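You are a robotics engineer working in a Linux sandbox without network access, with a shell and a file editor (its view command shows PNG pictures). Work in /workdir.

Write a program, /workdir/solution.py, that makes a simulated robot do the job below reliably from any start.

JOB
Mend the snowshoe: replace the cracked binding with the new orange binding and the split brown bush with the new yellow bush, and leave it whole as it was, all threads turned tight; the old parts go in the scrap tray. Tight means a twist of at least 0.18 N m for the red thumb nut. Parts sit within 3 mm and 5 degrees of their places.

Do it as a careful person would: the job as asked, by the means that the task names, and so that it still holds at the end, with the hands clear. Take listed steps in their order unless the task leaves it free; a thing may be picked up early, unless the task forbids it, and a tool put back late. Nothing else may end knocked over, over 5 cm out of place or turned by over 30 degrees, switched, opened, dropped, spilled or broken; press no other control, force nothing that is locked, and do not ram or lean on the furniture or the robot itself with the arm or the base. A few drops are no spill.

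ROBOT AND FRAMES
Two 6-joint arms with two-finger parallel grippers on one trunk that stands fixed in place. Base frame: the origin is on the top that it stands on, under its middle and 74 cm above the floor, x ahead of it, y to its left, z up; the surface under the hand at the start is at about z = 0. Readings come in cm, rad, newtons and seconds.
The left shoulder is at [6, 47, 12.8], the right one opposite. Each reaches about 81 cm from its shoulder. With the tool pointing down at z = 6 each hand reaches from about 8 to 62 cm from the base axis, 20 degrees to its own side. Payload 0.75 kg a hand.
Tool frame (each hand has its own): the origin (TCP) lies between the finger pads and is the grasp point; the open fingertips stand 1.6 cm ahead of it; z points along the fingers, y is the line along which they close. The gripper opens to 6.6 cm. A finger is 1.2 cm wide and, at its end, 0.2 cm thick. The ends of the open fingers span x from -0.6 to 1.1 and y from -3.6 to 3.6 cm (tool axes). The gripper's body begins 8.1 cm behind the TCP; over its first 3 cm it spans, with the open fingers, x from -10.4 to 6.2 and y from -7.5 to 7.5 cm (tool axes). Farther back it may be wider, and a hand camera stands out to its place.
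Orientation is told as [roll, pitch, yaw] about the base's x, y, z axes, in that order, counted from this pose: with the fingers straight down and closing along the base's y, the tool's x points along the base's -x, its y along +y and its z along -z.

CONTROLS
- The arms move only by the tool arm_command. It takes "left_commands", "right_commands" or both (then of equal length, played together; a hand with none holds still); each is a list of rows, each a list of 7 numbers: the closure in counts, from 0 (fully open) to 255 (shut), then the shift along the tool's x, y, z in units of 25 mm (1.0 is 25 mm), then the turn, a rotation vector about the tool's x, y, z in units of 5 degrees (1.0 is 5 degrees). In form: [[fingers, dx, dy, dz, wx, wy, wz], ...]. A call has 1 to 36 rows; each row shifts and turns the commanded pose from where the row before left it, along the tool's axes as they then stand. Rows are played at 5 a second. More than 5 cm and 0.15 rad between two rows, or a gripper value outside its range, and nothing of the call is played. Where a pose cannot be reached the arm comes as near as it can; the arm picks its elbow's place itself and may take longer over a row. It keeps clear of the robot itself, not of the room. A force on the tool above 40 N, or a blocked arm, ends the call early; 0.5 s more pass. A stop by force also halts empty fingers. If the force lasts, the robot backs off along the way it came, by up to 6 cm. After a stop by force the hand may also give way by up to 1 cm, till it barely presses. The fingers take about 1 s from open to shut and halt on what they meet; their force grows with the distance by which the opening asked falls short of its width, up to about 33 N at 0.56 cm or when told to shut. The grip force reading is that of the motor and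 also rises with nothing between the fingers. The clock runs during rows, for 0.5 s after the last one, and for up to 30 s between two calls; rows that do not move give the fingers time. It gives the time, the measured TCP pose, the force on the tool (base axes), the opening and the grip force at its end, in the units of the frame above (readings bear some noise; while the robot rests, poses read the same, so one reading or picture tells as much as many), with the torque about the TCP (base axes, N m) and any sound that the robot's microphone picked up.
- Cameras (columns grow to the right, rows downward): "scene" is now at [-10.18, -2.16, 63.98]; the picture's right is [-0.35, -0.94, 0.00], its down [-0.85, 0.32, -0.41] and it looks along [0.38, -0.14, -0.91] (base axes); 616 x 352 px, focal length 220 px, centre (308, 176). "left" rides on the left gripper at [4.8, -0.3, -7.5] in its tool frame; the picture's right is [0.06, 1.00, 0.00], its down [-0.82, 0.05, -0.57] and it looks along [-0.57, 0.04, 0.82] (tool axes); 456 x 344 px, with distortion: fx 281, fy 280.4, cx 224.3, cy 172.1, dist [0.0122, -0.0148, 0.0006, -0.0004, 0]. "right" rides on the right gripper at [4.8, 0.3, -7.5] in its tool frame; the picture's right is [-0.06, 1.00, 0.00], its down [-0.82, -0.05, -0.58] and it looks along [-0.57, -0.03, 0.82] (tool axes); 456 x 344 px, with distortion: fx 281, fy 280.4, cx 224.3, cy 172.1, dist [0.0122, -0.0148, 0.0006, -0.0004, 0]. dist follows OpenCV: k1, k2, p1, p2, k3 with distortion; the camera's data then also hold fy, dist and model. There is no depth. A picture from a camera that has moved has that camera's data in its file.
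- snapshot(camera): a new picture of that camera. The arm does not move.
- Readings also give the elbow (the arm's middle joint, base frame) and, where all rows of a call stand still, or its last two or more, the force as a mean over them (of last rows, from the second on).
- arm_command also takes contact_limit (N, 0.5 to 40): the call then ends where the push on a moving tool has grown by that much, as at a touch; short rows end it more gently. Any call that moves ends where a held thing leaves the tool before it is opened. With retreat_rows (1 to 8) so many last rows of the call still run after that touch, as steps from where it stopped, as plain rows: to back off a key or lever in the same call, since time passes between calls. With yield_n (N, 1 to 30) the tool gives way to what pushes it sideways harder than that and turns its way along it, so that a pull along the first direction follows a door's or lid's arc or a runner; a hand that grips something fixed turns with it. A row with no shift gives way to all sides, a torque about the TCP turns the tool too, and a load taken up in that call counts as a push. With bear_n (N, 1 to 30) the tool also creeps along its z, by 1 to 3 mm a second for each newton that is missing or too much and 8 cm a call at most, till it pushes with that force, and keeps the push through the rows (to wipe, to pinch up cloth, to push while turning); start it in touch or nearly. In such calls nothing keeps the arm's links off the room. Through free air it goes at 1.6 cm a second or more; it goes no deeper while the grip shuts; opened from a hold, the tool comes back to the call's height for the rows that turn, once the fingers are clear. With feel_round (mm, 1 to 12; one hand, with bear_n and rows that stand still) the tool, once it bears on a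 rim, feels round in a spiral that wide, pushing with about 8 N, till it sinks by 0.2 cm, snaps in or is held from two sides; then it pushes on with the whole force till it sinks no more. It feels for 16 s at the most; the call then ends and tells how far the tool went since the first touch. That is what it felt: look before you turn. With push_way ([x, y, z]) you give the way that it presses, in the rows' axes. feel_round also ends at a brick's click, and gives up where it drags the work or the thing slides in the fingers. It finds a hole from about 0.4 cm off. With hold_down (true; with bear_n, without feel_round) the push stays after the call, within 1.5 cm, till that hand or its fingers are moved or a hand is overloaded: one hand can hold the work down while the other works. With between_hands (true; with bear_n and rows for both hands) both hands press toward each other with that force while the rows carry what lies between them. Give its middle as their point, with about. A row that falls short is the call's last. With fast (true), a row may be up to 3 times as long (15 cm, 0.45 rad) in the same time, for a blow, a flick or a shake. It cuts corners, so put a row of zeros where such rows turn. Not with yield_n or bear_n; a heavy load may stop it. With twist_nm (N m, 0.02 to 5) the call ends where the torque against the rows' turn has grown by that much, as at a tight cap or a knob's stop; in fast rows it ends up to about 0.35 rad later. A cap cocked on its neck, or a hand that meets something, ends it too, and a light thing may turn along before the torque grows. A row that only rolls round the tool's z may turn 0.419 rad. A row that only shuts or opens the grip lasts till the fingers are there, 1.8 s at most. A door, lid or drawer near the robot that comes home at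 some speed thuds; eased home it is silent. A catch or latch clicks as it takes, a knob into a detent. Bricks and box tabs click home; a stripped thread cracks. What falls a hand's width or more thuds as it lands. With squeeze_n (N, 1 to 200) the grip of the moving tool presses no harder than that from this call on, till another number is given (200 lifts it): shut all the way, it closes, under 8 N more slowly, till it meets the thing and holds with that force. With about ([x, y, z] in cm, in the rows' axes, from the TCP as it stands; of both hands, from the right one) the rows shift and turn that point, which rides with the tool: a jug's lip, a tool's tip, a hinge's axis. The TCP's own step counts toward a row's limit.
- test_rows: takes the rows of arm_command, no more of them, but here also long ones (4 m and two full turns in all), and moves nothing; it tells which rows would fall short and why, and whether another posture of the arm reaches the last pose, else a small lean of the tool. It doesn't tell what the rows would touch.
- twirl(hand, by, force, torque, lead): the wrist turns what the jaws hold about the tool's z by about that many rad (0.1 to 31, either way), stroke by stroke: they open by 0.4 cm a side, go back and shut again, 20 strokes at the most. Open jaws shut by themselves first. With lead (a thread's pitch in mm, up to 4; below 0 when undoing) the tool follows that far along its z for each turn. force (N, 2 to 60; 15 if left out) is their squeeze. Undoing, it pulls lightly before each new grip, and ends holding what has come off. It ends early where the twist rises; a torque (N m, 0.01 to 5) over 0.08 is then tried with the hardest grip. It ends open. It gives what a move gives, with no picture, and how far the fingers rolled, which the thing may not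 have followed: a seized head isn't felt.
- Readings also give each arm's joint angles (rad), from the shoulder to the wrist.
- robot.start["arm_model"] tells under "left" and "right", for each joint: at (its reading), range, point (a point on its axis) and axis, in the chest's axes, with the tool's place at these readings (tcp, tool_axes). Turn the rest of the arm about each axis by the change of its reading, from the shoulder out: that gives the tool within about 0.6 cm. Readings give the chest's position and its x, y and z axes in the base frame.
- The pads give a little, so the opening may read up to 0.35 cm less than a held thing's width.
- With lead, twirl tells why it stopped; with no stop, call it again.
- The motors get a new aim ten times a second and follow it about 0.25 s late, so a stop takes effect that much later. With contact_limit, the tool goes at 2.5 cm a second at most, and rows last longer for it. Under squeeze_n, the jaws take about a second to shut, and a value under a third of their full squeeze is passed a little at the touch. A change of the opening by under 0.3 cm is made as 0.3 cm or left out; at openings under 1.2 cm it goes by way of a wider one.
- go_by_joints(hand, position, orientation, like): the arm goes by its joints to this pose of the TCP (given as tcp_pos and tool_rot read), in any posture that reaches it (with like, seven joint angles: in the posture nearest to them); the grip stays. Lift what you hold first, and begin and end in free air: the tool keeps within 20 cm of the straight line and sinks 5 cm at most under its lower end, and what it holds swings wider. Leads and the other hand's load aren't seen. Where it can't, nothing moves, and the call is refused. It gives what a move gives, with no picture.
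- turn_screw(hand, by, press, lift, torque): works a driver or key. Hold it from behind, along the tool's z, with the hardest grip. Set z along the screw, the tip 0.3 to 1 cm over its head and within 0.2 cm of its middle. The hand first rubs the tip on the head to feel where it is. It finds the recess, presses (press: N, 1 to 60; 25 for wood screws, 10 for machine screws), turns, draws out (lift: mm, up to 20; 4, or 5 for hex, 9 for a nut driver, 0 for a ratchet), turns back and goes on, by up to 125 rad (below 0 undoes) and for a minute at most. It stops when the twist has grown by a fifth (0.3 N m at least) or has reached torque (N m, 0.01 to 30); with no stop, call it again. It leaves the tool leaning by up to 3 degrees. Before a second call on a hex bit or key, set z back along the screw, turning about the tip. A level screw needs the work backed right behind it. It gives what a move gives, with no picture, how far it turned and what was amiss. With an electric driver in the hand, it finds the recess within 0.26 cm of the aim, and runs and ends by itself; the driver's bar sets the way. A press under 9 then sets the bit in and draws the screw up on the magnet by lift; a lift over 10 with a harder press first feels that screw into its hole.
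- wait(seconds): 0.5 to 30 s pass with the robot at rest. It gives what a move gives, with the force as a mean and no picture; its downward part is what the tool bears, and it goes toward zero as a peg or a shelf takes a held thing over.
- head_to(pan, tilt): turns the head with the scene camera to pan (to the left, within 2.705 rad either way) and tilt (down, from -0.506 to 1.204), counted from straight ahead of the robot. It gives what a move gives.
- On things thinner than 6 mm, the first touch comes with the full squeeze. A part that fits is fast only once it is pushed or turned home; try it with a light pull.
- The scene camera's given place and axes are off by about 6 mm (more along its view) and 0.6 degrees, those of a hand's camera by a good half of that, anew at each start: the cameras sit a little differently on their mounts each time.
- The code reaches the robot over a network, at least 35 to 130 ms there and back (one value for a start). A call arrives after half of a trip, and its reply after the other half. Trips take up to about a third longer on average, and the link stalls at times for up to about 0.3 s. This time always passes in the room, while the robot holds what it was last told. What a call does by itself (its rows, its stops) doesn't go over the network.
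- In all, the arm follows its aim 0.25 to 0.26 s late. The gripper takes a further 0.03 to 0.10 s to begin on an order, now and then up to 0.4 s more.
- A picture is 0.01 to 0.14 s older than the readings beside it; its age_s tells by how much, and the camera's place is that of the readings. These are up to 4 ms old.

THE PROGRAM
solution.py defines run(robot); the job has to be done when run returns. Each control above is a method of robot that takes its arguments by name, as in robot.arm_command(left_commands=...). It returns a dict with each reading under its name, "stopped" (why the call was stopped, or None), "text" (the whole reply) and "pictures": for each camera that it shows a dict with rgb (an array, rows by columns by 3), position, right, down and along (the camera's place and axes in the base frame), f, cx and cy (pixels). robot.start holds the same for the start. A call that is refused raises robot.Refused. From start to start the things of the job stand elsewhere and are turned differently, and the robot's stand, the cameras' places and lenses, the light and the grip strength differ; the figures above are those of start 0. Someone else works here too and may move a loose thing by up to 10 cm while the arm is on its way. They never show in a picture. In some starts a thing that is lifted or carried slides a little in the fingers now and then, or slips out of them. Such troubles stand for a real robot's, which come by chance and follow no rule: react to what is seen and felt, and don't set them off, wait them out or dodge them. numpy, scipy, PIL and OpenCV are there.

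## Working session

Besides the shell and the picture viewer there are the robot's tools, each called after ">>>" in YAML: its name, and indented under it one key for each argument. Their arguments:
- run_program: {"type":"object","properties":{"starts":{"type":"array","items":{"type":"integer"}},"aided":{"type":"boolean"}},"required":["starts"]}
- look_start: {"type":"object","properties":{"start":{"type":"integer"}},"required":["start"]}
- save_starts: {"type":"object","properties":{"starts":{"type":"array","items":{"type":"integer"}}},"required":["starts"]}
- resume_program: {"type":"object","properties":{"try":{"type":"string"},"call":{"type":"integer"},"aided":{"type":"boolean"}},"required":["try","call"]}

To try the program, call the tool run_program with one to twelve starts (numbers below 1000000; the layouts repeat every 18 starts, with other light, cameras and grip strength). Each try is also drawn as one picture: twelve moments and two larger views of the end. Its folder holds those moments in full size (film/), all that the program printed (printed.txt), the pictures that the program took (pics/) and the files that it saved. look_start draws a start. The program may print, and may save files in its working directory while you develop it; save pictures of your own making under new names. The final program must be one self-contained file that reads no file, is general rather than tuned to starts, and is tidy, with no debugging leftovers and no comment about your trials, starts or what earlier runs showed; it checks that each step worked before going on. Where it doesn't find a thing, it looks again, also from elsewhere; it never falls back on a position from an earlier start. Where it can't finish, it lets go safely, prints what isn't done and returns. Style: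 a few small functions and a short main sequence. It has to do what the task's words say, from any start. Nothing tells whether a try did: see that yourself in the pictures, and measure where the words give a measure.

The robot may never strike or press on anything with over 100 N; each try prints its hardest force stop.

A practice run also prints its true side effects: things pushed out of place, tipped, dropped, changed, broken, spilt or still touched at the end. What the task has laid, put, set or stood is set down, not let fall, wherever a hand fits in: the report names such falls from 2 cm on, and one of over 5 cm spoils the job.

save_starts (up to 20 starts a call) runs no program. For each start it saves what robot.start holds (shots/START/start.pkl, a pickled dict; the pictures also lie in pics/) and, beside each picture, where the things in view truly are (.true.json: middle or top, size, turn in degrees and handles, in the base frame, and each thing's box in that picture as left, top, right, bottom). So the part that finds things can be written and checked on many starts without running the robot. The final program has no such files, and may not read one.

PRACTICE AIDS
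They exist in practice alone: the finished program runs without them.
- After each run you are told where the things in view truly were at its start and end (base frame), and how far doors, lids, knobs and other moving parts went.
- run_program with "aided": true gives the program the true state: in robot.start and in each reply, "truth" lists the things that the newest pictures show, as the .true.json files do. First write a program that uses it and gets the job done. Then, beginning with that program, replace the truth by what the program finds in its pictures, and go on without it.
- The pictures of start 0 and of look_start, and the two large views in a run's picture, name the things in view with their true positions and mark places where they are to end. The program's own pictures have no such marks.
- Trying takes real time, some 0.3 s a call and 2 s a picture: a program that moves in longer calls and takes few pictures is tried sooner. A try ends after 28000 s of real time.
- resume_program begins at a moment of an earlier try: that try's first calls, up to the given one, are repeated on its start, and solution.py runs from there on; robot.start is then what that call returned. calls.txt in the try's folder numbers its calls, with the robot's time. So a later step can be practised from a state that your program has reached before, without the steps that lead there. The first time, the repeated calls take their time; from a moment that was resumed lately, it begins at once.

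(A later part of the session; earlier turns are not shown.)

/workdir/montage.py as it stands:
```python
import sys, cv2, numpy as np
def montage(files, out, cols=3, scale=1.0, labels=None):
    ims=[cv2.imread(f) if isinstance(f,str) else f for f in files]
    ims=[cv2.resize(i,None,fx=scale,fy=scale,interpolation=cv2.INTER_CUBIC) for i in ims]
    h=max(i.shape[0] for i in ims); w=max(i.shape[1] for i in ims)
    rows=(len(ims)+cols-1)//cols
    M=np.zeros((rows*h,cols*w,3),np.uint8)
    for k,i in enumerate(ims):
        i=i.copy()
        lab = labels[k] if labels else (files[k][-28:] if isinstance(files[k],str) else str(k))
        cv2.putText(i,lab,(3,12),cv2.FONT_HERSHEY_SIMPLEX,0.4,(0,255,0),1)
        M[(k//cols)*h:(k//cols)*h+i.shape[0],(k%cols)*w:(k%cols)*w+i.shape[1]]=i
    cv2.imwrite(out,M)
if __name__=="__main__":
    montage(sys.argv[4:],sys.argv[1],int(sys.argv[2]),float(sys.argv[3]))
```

View /workdir/v/a.png

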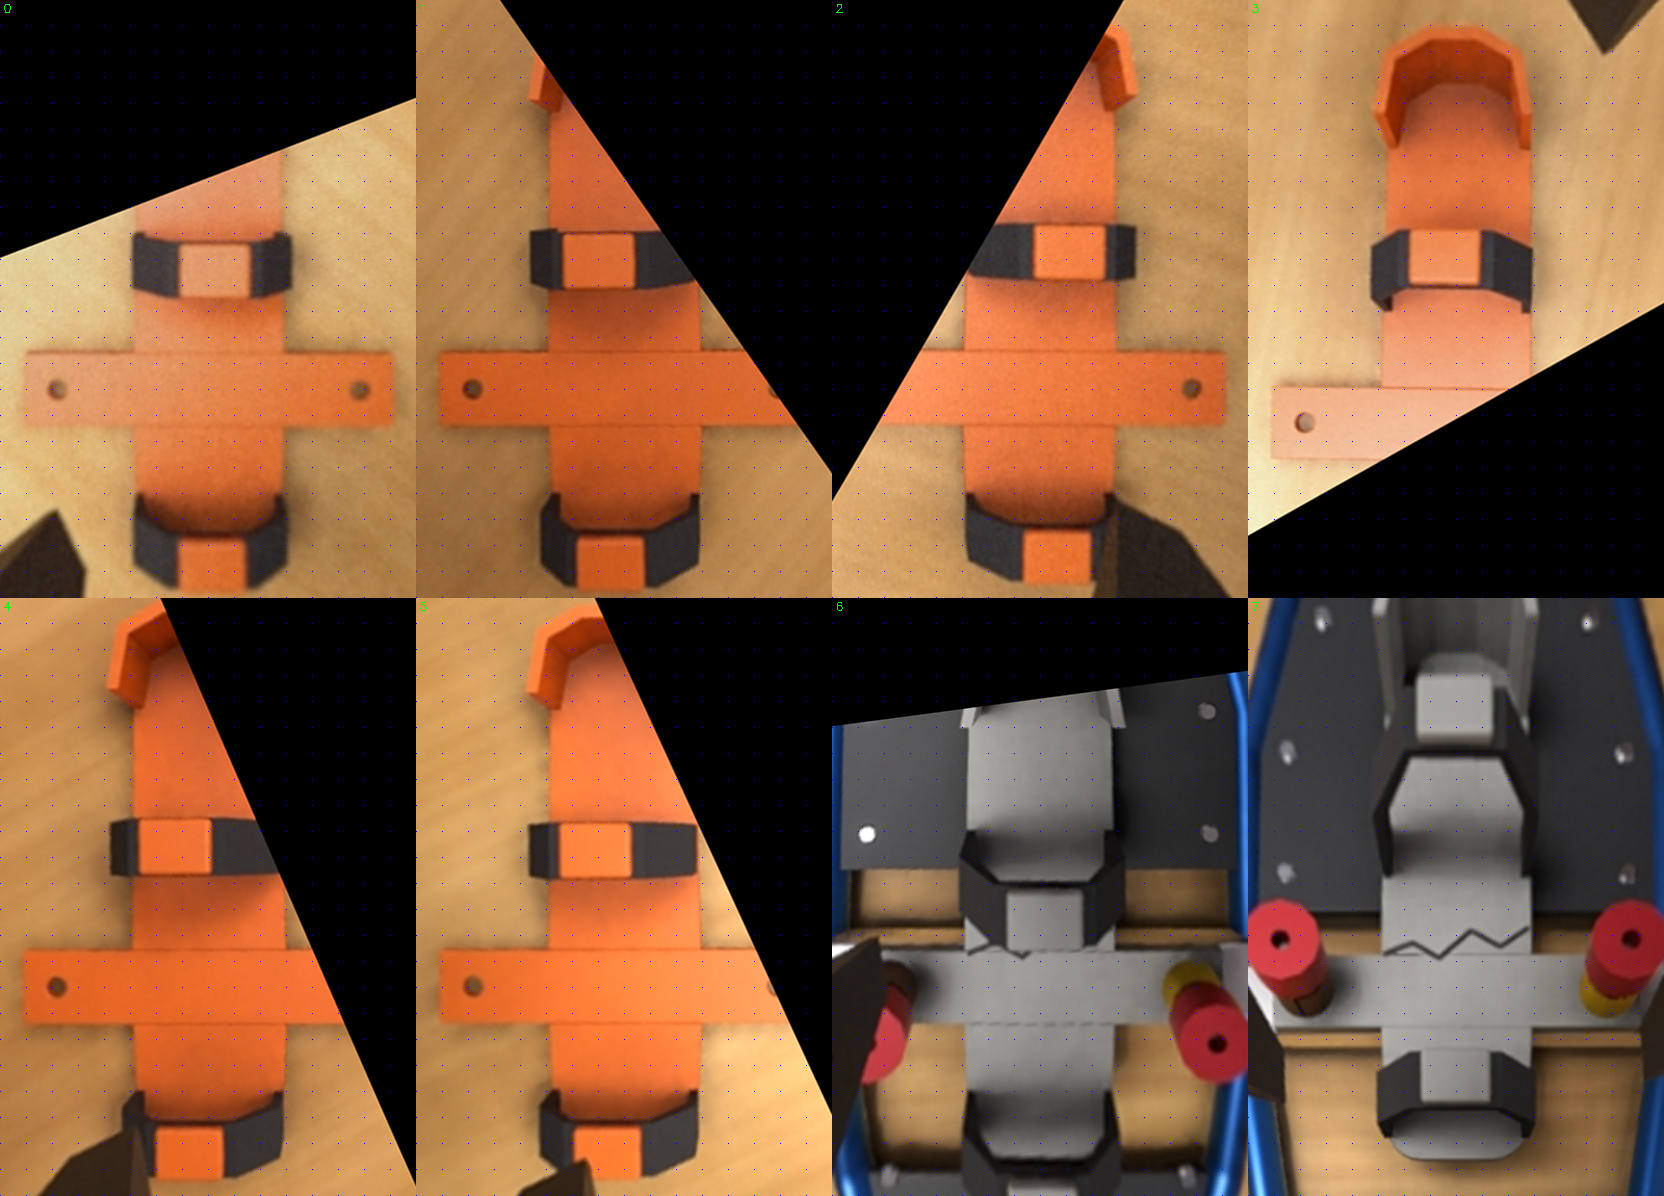

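```bash
cd /workdir && ls && cat core.py
```

```text
__pycache__
a1.py
a2.py
a3.py
a4.py
a5.py
a6.py
an.py
cal17.pkl
cal_geo.pkl
comp.pkl
core.py
dev.py
devtools.py
exp.py
f1.py
f2.py
f3.py
f4.py
f5.py
g1.py
g2.py
g3.py
g4.py
geo.py
last.sh
montage.py
pics
plot.py
runs
shots
solution.py
start0
t1.py
t2.py
t3.py
t4.py
v
views.pkl
views2.pkl
vision.py
vt.py
import numpy as np
from scipy.spatial.transform import Rotation as Rot

DOWN = np.diag([-1., 1, -1])
LINK_TO_TOOL = np.array([[0., 0, 1], [0, 1, 0], [-1, 0, 0]])
UP = np.array([0., 0, 1])


def turn(vector):
    return Rot.from_rotvec(vector).as_matrix()


def turn_of(matrix):
    return Rot.from_matrix(matrix).as_rotvec()


def facing(yaw, pitch=0.):
    return turn(UP * yaw) @ turn([0, pitch, 0]) @ DOWN


class Arm:
    def __init__(self, robot, side):
        self.robot, self.side = robot, side
        model = robot.start['arm_model'][side]
        chain = np.array([model['point'][i] for i in (1, 3, 5)] + [model['tcp']])
        self.shoulder = chain[0] + np.round(robot.start['chest position'], 1)
        self.links = np.linalg.norm(np.diff(chain, axis=0), axis=1)
        self.offset, self.mount = np.zeros(6), np.zeros(6)
        self.closure = 0
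        self.read(robot.start)
        self.aim = self.ik(self.fk(self.q)[0] + .45 * UP, DOWN)
        self.way = np.zeros(6)
        self.trim = np.zeros((2, 6))

    def fk(self, q):
        upper = Rot.from_euler('ZY', q[..., :2]).as_matrix()
        fore = upper @ turn(q[..., 2:3] * [0, 1, 0])
        hand = fore @ Rot.from_euler('XYX', q[..., 3:]).as_matrix()
        pos = self.shoulder + sum(l * r[..., 0] for l, r in zip(self.links, (upper, fore, hand)))
        return pos, hand @ LINK_TO_TOOL

    def ik(self, pos, rot):
        a, b, c = self.links
        x, y, z = pos - c * rot[:, 2] - self.shoulder
        bend = np.arccos(np.clip((x * x + y * y + z * z - a * a - b * b) / (2 * a * b), -1, 1))
        lift = -np.arctan2(z, np.hypot(x, y)) - np.arctan2(b * np.sin(bend), a + b * np.cos(bend))
        fore = Rot.from_euler('ZY', [np.arctan2(y, x), lift + bend]).as_matrix()
        wrist = Rot.from_matrix(fore.T @ rot @ LINK_TO_TOOL.T).as_euler('XYX')
        return np.r_[np.arctan2(y, x), lift, bend, wrist]

    def read(self, reply):
        self.reply = reply
        rot = Rot.from_euler('xyz', reply[self.side + '_tool_rot']).as_matrix() @ DOWN
        self.q = self.ik(np.array(reply[self.side + '_tcp_pos']), rot)
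        self.gap = reply[self.side + '_finger_gap']

    @property
    def pose(self):
        return self.fk(self.q + self.offset)

    def joints(self, pos, rot):
        """Readings that put the tool at a pose; beyond its reach the tool leans outward."""
        pos = np.array(pos, float)
        across = np.cross(pos - self.shoulder, UP)
        for lean in np.arange(0, .8, .004):
            q = self.ik(pos, turn(across * lean / np.linalg.norm(across)) @ rot) - self.offset
            if min(q[2], q[2] + self.offset[2]) > .3:
                break
        q[5] = (q[5] + np.pi) % (2 * np.pi) - np.pi
        return q

    def lead(self, q, way):
        fore = self.links[1] * np.cos(q[1] + q[2]) / 40
        whole = fore + self.links[0] * np.cos(q[1]) / 40
        friction = np.array([2, 17 * whole, 10 * fore, 2.5, 3.5, 3.3]) / 1000 + self.trim[0]
        return way * friction - np.array([0, 15 * whole, 3 * fore, 0, 0, 0]) / 1000 + self.trim[1]

    def send(self, rows, **options):
        for i in range(0, len(rows), 36):
            batch = [[self.closure, *map(float, row)] for row in rows[i:i + 36]]
            self.read(self.robot.arm_command(**{self.side + '_commands': batch}, **options))
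            if self.reply['stopped'] or 'now the measured' in self.reply['text']:
                self.aim = self.q.copy()
                return False
        return True

    def play(self, aims, rest=1, **options):
        pos, rot = self.fk(np.array([self.aim, *aims]))
        back = rot[:-1].transpose(0, 2, 1)
        shifts = np.einsum('nij,nj->ni', back, np.diff(pos, axis=0)) / 2.5
        turns = np.degrees(turn_of(back @ rot[1:])) / 5
        self.aim = aims[-1].copy()
        return self.send([*np.round(np.c_[shifts, turns], 7), *np.zeros((rest, 6))], **options)

    def line(self, goal, step):
        ends = self.fk(np.array([self.q, goal]) + self.offset)[0] - self.shoulder
        polar = np.c_[np.hypot(*ends.T[:2]), np.arctan2(ends[:, 1], ends[:, 0]), ends[:, 2]]
        length = np.linalg.norm(np.diff(polar, axis=0) * [1, polar[:, 0].max(), 1])
        d = goal - self.q
        swing = abs(d[5] - d[0]) + abs(d[3]) + abs(d[1] + d[2] + d[4])
        path = [self.q]
        for f in np.linspace(0, 1, int(max(length / step, swing / .125)) + 2)[1:]:
            r, angle, z = polar[0] + f * (polar[1] - polar[0])
            pos = self.shoulder + [r * np.cos(angle), r * np.sin(angle), z]
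            path.append(self.joints(pos, self.fk(self.q + f * d + self.offset)[1]))

    def follow(self, path, rest=2, **options):
        way, aims = np.zeros(6), []
        moving = np.ptp(path, axis=0) > 1e-3
        for before, after in zip(path, path[1:]):
            way = np.where(moving & (abs(after - before) > 1e-4), np.sign(after - before), way)
            aims = aims or [before + self.lead(before, way)]
            aims.append(after + self.lead(after, way))
        self.way = way
        return self.play(aims, rest, **options)

    def move(self, pos, rot, step=3., learn=True, rest=2, **options):
        path = self.line(self.joints(pos, rot), step)
        done = self.follow(path, rest, **options)
        if done and learn:
            miss = (abs(path[-1] - path[0]) > .015) * np.clip(path[-1] - self.q, -.015, .015)
            self.trim += [.1 * miss * self.way, .2 * miss]
        return done

    def steer(self, shift, joints=(3, 4)):
        slope = (self.fk(self.q + self.offset + 1e-3 * np.eye(6)[list(joints)])[0] - self.pose[0]) / 1e-3
        change = np.zeros(6)
        change[list(joints)] = np.linalg.solve(slope.T[:len(joints)], shift)
        return change

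    def centre(self, spot, tol=.05, tries=5):
        for _ in range(tries):
            miss = (spot - self.pose[0])[:2]
            if np.linalg.norm(miss) < tol:
                return
            self.follow(np.array([self.q, self.q + self.steer(miss)]), 1)

    def roll(self, to, pace=.41, rest=1, **options):
        n = int(abs(to - self.aim[5]) / pace) + 1
        self.way[5] = np.sign(to - self.aim[5])
        return self.play(np.linspace(self.aim, np.r_[self.aim[:5], to], n + 1)[1:], rest, **options)

    def jaws(self, closure, **options):
        self.closure = closure
        self.send(np.zeros((1, 6)), **options)
```

```bash
cd /workdir && cat vision.py
```

```text
import cv2
from scipy.optimize import least_squares
from core import *

# ---------------------------------------------------------------- shapes
# A shape is a list of (silhouette, colour). A silhouette takes the eye's place and gives
# outline points with their directions, the thing lying to the left. Lengths are in cm.


def mirrored(half):
    """Closes the right half of an outline."""
    half = np.array(half, float)
    return np.r_[half, half[::-1] * np.r_[-1, np.ones(half.shape[1] - 1)]]


def circle(radius, n=31):
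    angles = np.arange(n) * 2 * np.pi / n
    return radius * np.c_[np.cos(angles), np.sin(angles)]


def spread(corners, gap, margin=0., closed=True):
    """Points along a polygon's sides, each with the direction of its side."""
    points, ways = [], []
    for a, b in zip(corners, np.roll(corners, -1, axis=0) if closed else corners[1:]):
        length = np.linalg.norm(b - a)
        n = max(round((length - 2 * margin) / gap), 1)
        along = margin + (np.arange(n) + .5) / n * (length - 2 * margin)
        points += [a + (b - a) * s / length for s in along]
        ways += [(b - a) / length] * n
    return np.array(points), np.array(ways)


def prism(corners, low, high, gap=.4, margin=0., closed=True):
    """An upright prism: the foot of the walls that face the eye, the rim of the others."""
    points, ways = spread(np.array(corners, float), gap, margin, closed)

    def silhouette(eye):
        to_eye = eye[:2] - points
        faces_eye = to_eye[:, 0] * ways[:, 1] > to_eye[:, 1] * ways[:, 0]
        return np.c_[points, np.where(faces_eye, low, high)], np.c_[ways, 0 * faces_eye]
    return silhouette


def tube(corners, radius):
    points, ways = spread(corners, .5, .8)
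    points, ways = np.r_[points, points], np.r_[ways, -ways]

    def silhouette(eye):
        out = np.cross(ways, eye - points)
        return points + radius * out / np.linalg.norm(out, axis=1, keepdims=True), ways
    return silhouette


def ring(radius, bore, height, colour):
    return [(prism(circle(radius), 0, height), colour), (prism(circle(bore, 14)[::-1], height, height), 'light')]


def finger_corners(gap):
    """Outlines of the two fingers as their camera sees them, about the TCP with z up."""
    left = FINGER + [0, gap / 2, 0]
    return left, (left * [1, -1, 1])[::-1]


FINGER = np.array([[-1.574, 1.782, 2], [-.884, .022, -1.671], [.072, -.044, -1.52], [1.266, .272, 2]])
FRAME = [(tube(mirrored([[1.8, -16.84, 4.25], [5.2, -14.02, 2.65], [7.8, -8.52, .83], [8.81, -1.5, .81],
                         [8.6, 10.5, .79], [5.8, 21.5, .78], [2.2, 26, .78]]), .735), 'blue')]
SOLE = prism(mirrored([[1.4, -6.5], [2.9, -5], [2.9, -1.4], [7.1, -1.4], [7.1, 1.4], [2.9, 1.4], [2.9, 12], [1.4, 13.5]]), 0, .5, margin=.2)
TRAY = [(prism(mirrored([[12.5, -9.5], [13.5, -8.5], [13.5, 8.5], [12.5, 9.5]]), 0, 3.5, 1.), 'grey')]
NUT = ring(1.27, .33, 1.5, 'red')
BUSH = ring(1.1, .35, 1.2, 'yellow')

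# ---------------------------------------------------------------- seeing


def tint(rgb, colour):
    """How strongly pixels have the colour; a thing stands out from its ground by 1 or more."""
    light = rgb.max(-1) + 10
    r, g, b = np.moveaxis(rgb, -1, 0) / light
    shade = np.log(265 / light)
    return np.maximum(0, {'blue': lambda: (b - r - .05) / .2,
                          'red': lambda: (r - 2 * g + b - .1) / .2,
                          'yellow': lambda: (2 * g - r - b - .1) / .15,
                          'orange': lambda: (r - g - .15) / .15,
                          'brown': lambda: shade / .3 * (abs(g - b - .25) < .15) * (r - g < .45),
                          'grey': lambda: (.65 - abs(r - b)) / .15,
                          'light': lambda: (2 - shade) / .25,
                          'dark': lambda: (shade - .4) / .5,
                          'wood': lambda: (r - b - .08) / .12}[colour]())


def placed(pose):
    """Axes and origin of poses [x, y, z, tilt about x, tilt about y, yaw]."""
    return turn(pose[..., 3:] * [1, 1, 0]) @ turn(pose[..., 3:] * UP), pose[..., :3]


def pose_of(rot, origin):
    tilt = np.cross(UP, rot[:, 2])
    tilt *= np.arccos(np.clip(rot[2, 2], -1, 1)) / (np.linalg.norm(tilt) + 1e-9)
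    return np.r_[origin, tilt + UP * turn_of(turn(-tilt) @ rot)]


class Thing:
    def __init__(self, name, shape, pose=(0, 0, 0, 0, 0, 0)):
        self.name, self.shape, self.pose = name, shape, np.array(pose, float)

    def at(self, *point):
        rot, origin = placed(self.pose)
        return origin + rot @ point

    def outlines(self, view):
        rot, origin = placed(self.pose)
        eye = (view.frame()[1] - origin) @ rot
        return [(*silhouette(eye), colour) for silhouette, colour in self.shape]


class View:
    """A picture. A hand's camera is placed by the arm's present calibration."""

    def __init__(self, picture, arm=None):
        self.picture, self.arm = picture, arm
        self.rgb = cv2.GaussianBlur(picture['rgb'].astype(np.float32), (0, 0), .6)
        self.axes = Rot.from_matrix(np.transpose([picture[k] for k in ('right', 'down', 'along')])).as_matrix()
        self.eye = np.array(picture['position'], float)
        self.free = np.pad(np.ones(np.subtract(self.rgb.shape[:2], 8), np.float32), 4)
        if arm:
            self.q, self.gap = arm.q.copy(), arm.gap
            pos, rot = arm.fk(self.q)
            self.axes, self.eye = rot.T @ self.axes, (self.eye - pos) @ rot

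    def frame(self):
        if not self.arm:
            return self.axes, self.eye
        pos, rot = (np.zeros(3), DOWN) if self.q is None else self.arm.fk(self.q + self.arm.offset)
        return rot @ turn(self.arm.mount[3:]) @ self.axes, pos + rot @ (self.eye + self.arm.mount[:3])

    def project(self, points, pose):
        """Pixels of points that are given in the frame of a pose, or of each of many poses."""
        (axes, eye), (rot, origin), lens = self.frame(), placed(pose), self.picture
        seen = points @ (rot.swapaxes(-1, -2) @ axes) + ((origin - eye) @ axes)[..., None, :]
        x, y = (np.clip(seen[..., i] / np.maximum(seen[..., 2], 1), -1.6, 1.6) for i in (0, 1))
        k1, k2, p1, p2, _ = lens.get('dist', np.zeros(5))
        r2 = x * x + y * y
        bend = 1 + r2 * (k1 + r2 * k2) + 2 * (p1 * y + p2 * x)
        return np.stack([(x * bend + p2 * r2) * lens['f'] + lens['cx'],
                         (y * bend + p1 * r2) * lens.get('fy', lens['f']) + lens['cy']], -1)

    def normals(self, points, ways, pose):
        """Pixels of outline points, the outward direction at each, and the pixels to a cm there."""
        pixels = self.project(points, pose)
        along = (self.project(points + .02 * ways, pose) - pixels) / .02
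        scale = np.linalg.norm(along, axis=-1, keepdims=True) + 1e-6
        return pixels, along[..., ::-1] * [-1, 1] / scale, scale


def sample(image, pixels):
    return cv2.remap(image, pixels.astype(np.float32), None, cv2.INTER_LINEAR)


def search(thing, view, reach, swing):
    """Moves the thing, by up to reach and swing, to where its colour stands out along most of its outline."""
    points, ways, colour = thing.outlines(view)[0]
    points, ways = (part[::len(part) // 70 + 1] for part in (points, ways))
    mine = tint(view.rgb, colour)
    inside, outside = mine * view.free, mine + 9 * (1 - view.free)
    rng = np.random.default_rng(0)
    span = np.array([reach, reach, 0, 0, 0, swing])
    poses = thing.pose + span * rng.uniform(-1, 1, (int(np.clip(reach ** 2 * (20 + 40 * swing), 600, 20000)), 6))
    for step in (1.5, .8, .4, .2, .1):
        pixels, out, scale = view.normals(points, ways, poses)
        lead = sample(inside, pixels - .45 * scale * out) - sample(outside, pixels + .6 * scale * out)
        score = np.clip(lead, 0, 1).mean(1)
        best = poses[np.argsort(-score)[:30]]
        jitter = np.minimum(span, step * np.array([1, 1, 0, 0, 0, .12])) * rng.normal(size=(600, 6))
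        poses = np.r_[best, np.repeat(best, 20, axis=0) + jitter]
    thing.pose = best[0]
    return score.max()


def trace(view, pose, points, ways, colour, reach):
    """For each outline point: whether an edge of the colour lies within reach pixels, where, and its normal."""
    pixels, out, _ = view.normals(points, ways, pose)
    steps = np.arange(-reach - 3, reach + 3.1, .5)
    lines = pixels[:, None] + out[:, None] * steps[:, None]
    rgb, free = sample(view.rgb, lines), sample(view.free, lines)[:, 6:-6]
    mine = tint(rgb, colour)
    fits = np.clip(mine[:, :-12] - mine[:, 12:], 0, 1) * free
    if colour in ('blue', 'grey'):
        fits *= tint(rgb[:, 12:], 'wood') > 1
    slope = np.linalg.norm(rgb[:, 7:-5] - rgb[:, 5:-7], axis=2)
    rows, best = np.arange(len(points)), (fits * slope)[:, 1:-1].argmax(1) + 1
    before, peak, after = (slope[rows, best + i] for i in (-1, 0, 1))
    good = (fits[rows, best] > .5) & (peak >= np.maximum(before, after)) & (peak > 6)
    shift = steps[best + 6] + .25 * (after - before) / np.maximum(2 * peak - before - after, 1e-3)
    return good, pixels + out * shift[:, None], out


def edges(thing, view, reach):
    """The thing's outline points that have an edge near them, those edges, and their normals."""
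    parts = [(part[0], *trace(view, thing.pose, *part, reach)) for part in thing.outlines(view)]
    points, good, pixels, out = map(np.concatenate, zip(*parts))
    return points[good], pixels[good], out[good]


def misfit(view, found, pose):
    points, pixels, out = found
    return ((view.project(points, pose) - pixels) * out).sum(1)


def softened(miss):
    return np.sign(miss) * np.sqrt(np.log1p(miss ** 2))


def fit(thing, views, slack, reaches=(10, 6, 3, 2)):
    """Refines the thing's pose, each part by about its slack; gives the share of its outline that matches."""
    start, slack, x = thing.pose.copy(), np.array(slack, float), np.zeros(6)
    for reach in reaches:
        found = [edges(thing, view, reach) for view in views]

        def misses(x):
            return np.concatenate([misfit(view, part, start + slack * x) for view, part in zip(views, found)])
        x = least_squares(lambda x: np.r_[softened(misses(x) / (.25 * reach)), x], x, max_nfev=8).x
        thing.pose = start + slack * x
    return (abs(misses(x)) < 1.2).sum() / sum(len(part[0]) for view in views for part in thing.outlines(view))
```

```bash
cd /workdir && cat devtools.py vt.py && cat last.sh
```

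```text
import pickle,glob,os,numpy as np,cv2
np.set_printoptions(precision=2,suppress=True,linewidth=220)
class Log:
    def __init__(s,robot,n=0):
        s.r=robot;s.start=robot.start;s.Refused=robot.Refused;s.log=[('start',{},robot.start)];s.n=n;s.t=robot.start['time_s']
    def __getattr__(s,n):
        if n.startswith('__'):raise AttributeError(n)
        def f(**k):
            r=getattr(s.r,n)(**k);s.n+=1;s.log.append((n,k,r));s.t=r.get('time_s',s.t)
            for l in r['text'].split('\n'):
                if n!='snapshot' and not l.startswith(('time_s','left_','right_','chest','head','left joints allow','right joints allow')):print(f'      |{s.n} {l}')
            return r
        return f
    def __reduce__(s): return (int,(s.n,))
    def save(s): pickle.dump(s.log,open('log.pkl','wb'))
def things(tr): return tr if isinstance(tr,list) else tr['things']
def show(a,tag,p=None):
    t,R=a.pose;r=a.reply;h=a.side
    print(f"{tag} #{a.robot.n} t={r['time_s']} p={t} tilt={np.round(np.degrees(R[:2,2]),1)} q5={a.q[5]:.2f} e={np.round(1000*(a.aim-a.q))} Fz={r[h+'_contact_force'][2]} Tz={r[h+'_ft_torque'][2]} gap={a.gap} ff={r[h+'_finger_force']}", '' if p is None else f'err={np.round(10*(t-p),1)}')
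def truth(a,*names,cam=None):
    r=a.robot.snapshot(camera=cam or a.side);out=[t for t in things(r['truth']) if 'centre' in t]
    out=[t for t in out if any(n in t['name'] for n in names)]
    print('      T',a.robot.n,'; '.join(f"{t['name']} {t['centre']} {t['yaw']:.0f} {t['tilt']}" for t in out))
    return out
def checkpoint(robot,name,state):
    pickle.dump((robot.n,state),open(f'ck_{name}.pkl','wb'));print('== checkpoint',name,robot.n,robot.t)
def restore(run,name):
    return pickle.load(open(f'/workdir/runs/{run}/ck_{name}.pkl','rb'))
import pickle,glob,time
from vision import *
from devtools import things
from montage import montage
class Fake:
    def __init__(s,st):s.start=st
def load(run,arm_model=None):
    log=pickle.load(open(f'runs/{run}/log.pkl','rb'));st=log[0][2]
    if arm_model:st=dict(arm_model,**st)
    A={h:Arm(Fake(st),h) for h in('left','right')};V=[];T={}
    for n,k,r in log:
        if n!='snapshot' and 'left_tcp_pos' in r:
            for a in A.values():a.read(r)
        now={}
        for t in things(r.get('truth',[])):
            if 'centre' in t:T.setdefault(t['name'],t);now.setdefault(t['name'],[]).append(t)
        if n=='snapshot':
            v=View(r['pictures'][k['camera']],A.get(k['camera']));v.truth=now;V.append(v)
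    return A,V,T
def tpose(t,off=0,z=0):
    y=np.radians(t['yaw']+90);return np.r_[np.array(t['centre'][:2])-off*np.array([-np.sin(y),np.cos(y)]),z,0,0,y]
def draw(view,*ths,k=1,reach=2):
    im=cv2.resize(view.picture['rgb'][...,::-1],None,fx=k,fy=k,interpolation=cv2.INTER_CUBIC).copy()
    for t in ths:
        for u in view.project(np.concatenate([o[0] for o in t.outlines(view)]),t.pose):cv2.circle(im,tuple(np.int32((u+.5)*k)),0 if k<2 else 1,(255,0,255),-1)
        f=edges(t,view,reach);m=misfit(view,f,t.pose)
        for u,e in zip(f[1],m):cv2.circle(im,tuple(np.int32((u+.5)*k)),1,(0,255,0) if abs(e)<1 else (255,255,0),-1)
    return cv2.rotate(im,cv2.ROTATE_180) if view.arm else im
R17=[f'017_start{s}' for s in(2,3,6,8,10,11,12,14,16)]
np.set_printoptions(precision=2,suppress=True,linewidth=220)
#!/bin/bash
d=$(ls -d runs/* | tail -1); echo $d
python3 - $d "$@" <<'P'
import sys,glob,cv2
from montage import montage
fs=[f for f in sorted(glob.glob(sys.argv[1]+'/pics/*.png')) if '/000_' not in f]
if len(sys.argv)>2: fs=eval('fs['+sys.argv[2]+']')
ims=[cv2.imread(f) if 'scene' in f else cv2.rotate(cv2.imread(f),cv2.ROTATE_180) for f in fs]
montage(ims,'v/a.png',4 if len(ims)>6 else 3,1,[f[-14:] for f in fs])
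P
```

```bash
cd /workdir && cat exp.py | head -150; cat montage.py; cat solution.py; cat t4.py | head -80
```

```text
from core import *
from devtools import *
def az(a,p): return np.arctan2(p[1]-a.shoulder[1],p[0]-a.shoulder[0])
def at(p,z): return np.array([p[0],p[1],z],float)
def near(ts,p): return min(ts,key=lambda t:np.linalg.norm(np.array(t['centre'][:2])-p[:2]))
def over(a,p,z,R,step=3):
    a.move(at(p,z),R,step);show(a,' mv',at(p,z))
def land(a,p,z,R):
    a.move(at(p,z),R,.8);show(a,' ld',at(p,z));a.centre(at(p,z));show(a,' ct',at(p,z))
def lift(a,z,step=.6):
    p,R=a.pose;a.move(at(p,z),R,step,learn=False);show(a,' up',at(p,z))
def unscrew(a,p):
    R=facing(az(a,p));over(a,p,11,R);p=np.array(near(truth(a,'nut','shoe'),p)['centre'])
    a.jaws(100);a.roll(2.9);R=facing(az(a,p)-2.9);land(a,p,5.55,R)
    for i in range(8):
        a.jaws(255);a.roll(-2.9);show(a,'stroke')
        if i==7:break
        a.jaws(115);a.roll(2.9)
        if i in(2,4):land(a,p,5.6+.1*i,R)
    lift(a,9);truth(a,'nut','shoe');a.roll(0)
def put(a,p,z,high=9):
    R=facing(az(a,p));over(a,p,high,R);a.move(at(p,z),R,.8,learn=False);show(a,' put',at(p,z));a.jaws(70);truth(a,'nut','bush','bind');lift(a,high,1.5)
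def pull(a,p,yaw):
    R=facing(yaw);over(a,p,9,R);p=np.array(near(truth(a,'bush'),p)['centre']);a.jaws(100);land(a,p,4.25,R);a.jaws(255);show(a,'grip')
    for z in (4.6,5.0,5.6,6.5,9):
        a.move(at(p,z),R,.3,learn=False);show(a,' pull',at(p,z));truth(a,'bush','shoe')
def resume(robot,run,name):
    n,state=restore(run,name);robot=Log(robot,n)
    for a in state:
        if hasattr(a,'robot'):a.robot=robot
    return robot,state
def park(a):
    way=a.way.copy();way[1]=0
    a.play([a.aim+a.lead(a.q,way)*[0,1,0,0,0,0]-a.lead(a.q,a.way)*[0,1,0,0,0,0]],0);a.way=way
def named(a,name,cam=None):
    return [t for t in truth(a,name,cam=cam)][0]
def down(a,p,z,R,step=.3):
    a.move(at(p,z),R,step,learn=False);show(a,' dn',at(p,z))
def pick(a,name,p,z,high=9):
    R=facing(az(a,p));over(a,p,high,R);p=np.array(near(truth(a,name),p)['centre']);a.jaws(80);land(a,p,z,R);a.jaws(255);show(a,'grip');lift(a,high,1.5)
def align(a,name,S,z,R):
    p=np.array(S,float)
    for i in range(2):
        a.move(at(p,z),R,.8);park(a);a.centre(at(p,z));show(a,' al',at(p,z));c=np.array(near(truth(a,name),S)['centre']);p=a.pose[0]+S-c
    a.centre(at(p,z));return p,a.pose[0][2]-c[2]
import sys, cv2, numpy as np
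def montage(files, out, cols=3, scale=1.0, labels=None):
    ims=[cv2.imread(f) if isinstance(f,str) else f for f in files]
    ims=[cv2.resize(i,None,fx=scale,fy=scale,interpolation=cv2.INTER_CUBIC) for i in ims]
    h=max(i.shape[0] for i in ims); w=max(i.shape[1] for i in ims)
    rows=(len(ims)+cols-1)//cols
    M=np.zeros((rows*h,cols*w,3),np.uint8)
    for k,i in enumerate(ims):
        i=i.copy()
        lab = labels[k] if labels else (files[k][-28:] if isinstance(files[k],str) else str(k))
        cv2.putText(i,lab,(3,12),cv2.FONT_HERSHEY_SIMPLEX,0.4,(0,255,0),1)
        M[(k//cols)*h:(k//cols)*h+i.shape[0],(k%cols)*w:(k%cols)*w+i.shape[1]]=i
    cv2.imwrite(out,M)
if __name__=="__main__":
    montage(sys.argv[4:],sys.argv[1],int(sys.argv[2]),float(sys.argv[3]))
import sys; sys.path.insert(0,'/workdir')
from exp import *
def run(robot):
    robot=Log(robot);a=Arm(robot,'right');b=Arm(robot,'left')
    T={t['name']:np.array(t['centre']) for t in things(robot.start['truth']) if 'centre' in t}
    S=at(T['blue snowshoe'],0)-[0,4.6,0]
    def home(h): h.move(h.shoulder+[28,0,12],facing(0))
    def look(h,p,yaw,pitch=0):
        h.move(p,facing(yaw,pitch));robot.snapshot(camera=h.side)
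    home(a);home(b);robot.head_to(pan=0,tilt=1.1);robot.snapshot(camera='scene')
    robot.snapshot(camera='right');robot.snapshot(camera='left')
    for x,y,z,yaw,pitch in[(-3,0,20,0,0),(0,8,15,-1.4,0),(-10,-10,15,.8,-.45),(0,-7,14,1.6,0),(3,2,14,3.1,0),(-7,0,12,.8,0)]:
        look(a,S+[x,y,z],yaw,pitch)
    for n,z in(('new yellow bush',13),('new yellow bush',8),('orange binding',18),('orange binding',13)):
        p=T[n];a.move(at(a.pose[0],16),a.pose[1]) if z==18 else 0;look(a,at(p,z),az(a,p))
    home(a)
    for x,y,z,yaw,pitch in[(-3,20,20,0,0),(0,24,13,-1.6,0),(0,18,14,1.5,0),(3,18,14,-3.1,0),(0,16,17,-1.57,-.3),(-8,16,11,-.8,0)]:
        look(b,S+[x,y,z],yaw,pitch)
    p=T['scrap tray'];look(b,at(p,20),az(b,p));home(b)
    robot.save()
from vt import *
res=pickle.load(open('cal17.pkl','rb'));ims=[]
for run,i,box in(('017_start3',16,(130,330,250,456)),('017_start3',18,(190,344,100,306)),('017_start8',16,(130,330,250,456)),('017_start8',8,(190,344,0,306)),('017_start12',14,(190,344,100,356)),('017_start2',6,(150,344,0,206))):
    A,V,T=load(run);v=V[i];a=v.arm;a.offset,a.mount,p=res[run,a.side];t=Thing('',FRAME,'blue',p);fit(t,[v],[1,1,2,.06,.06,.05])
    ims.append(draw(v,t,k=3)[box[0]*3:box[1]*3,box[2]*3:box[3]*3][:500,:620])
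montage(ims,'v/a.png',3,1)
```

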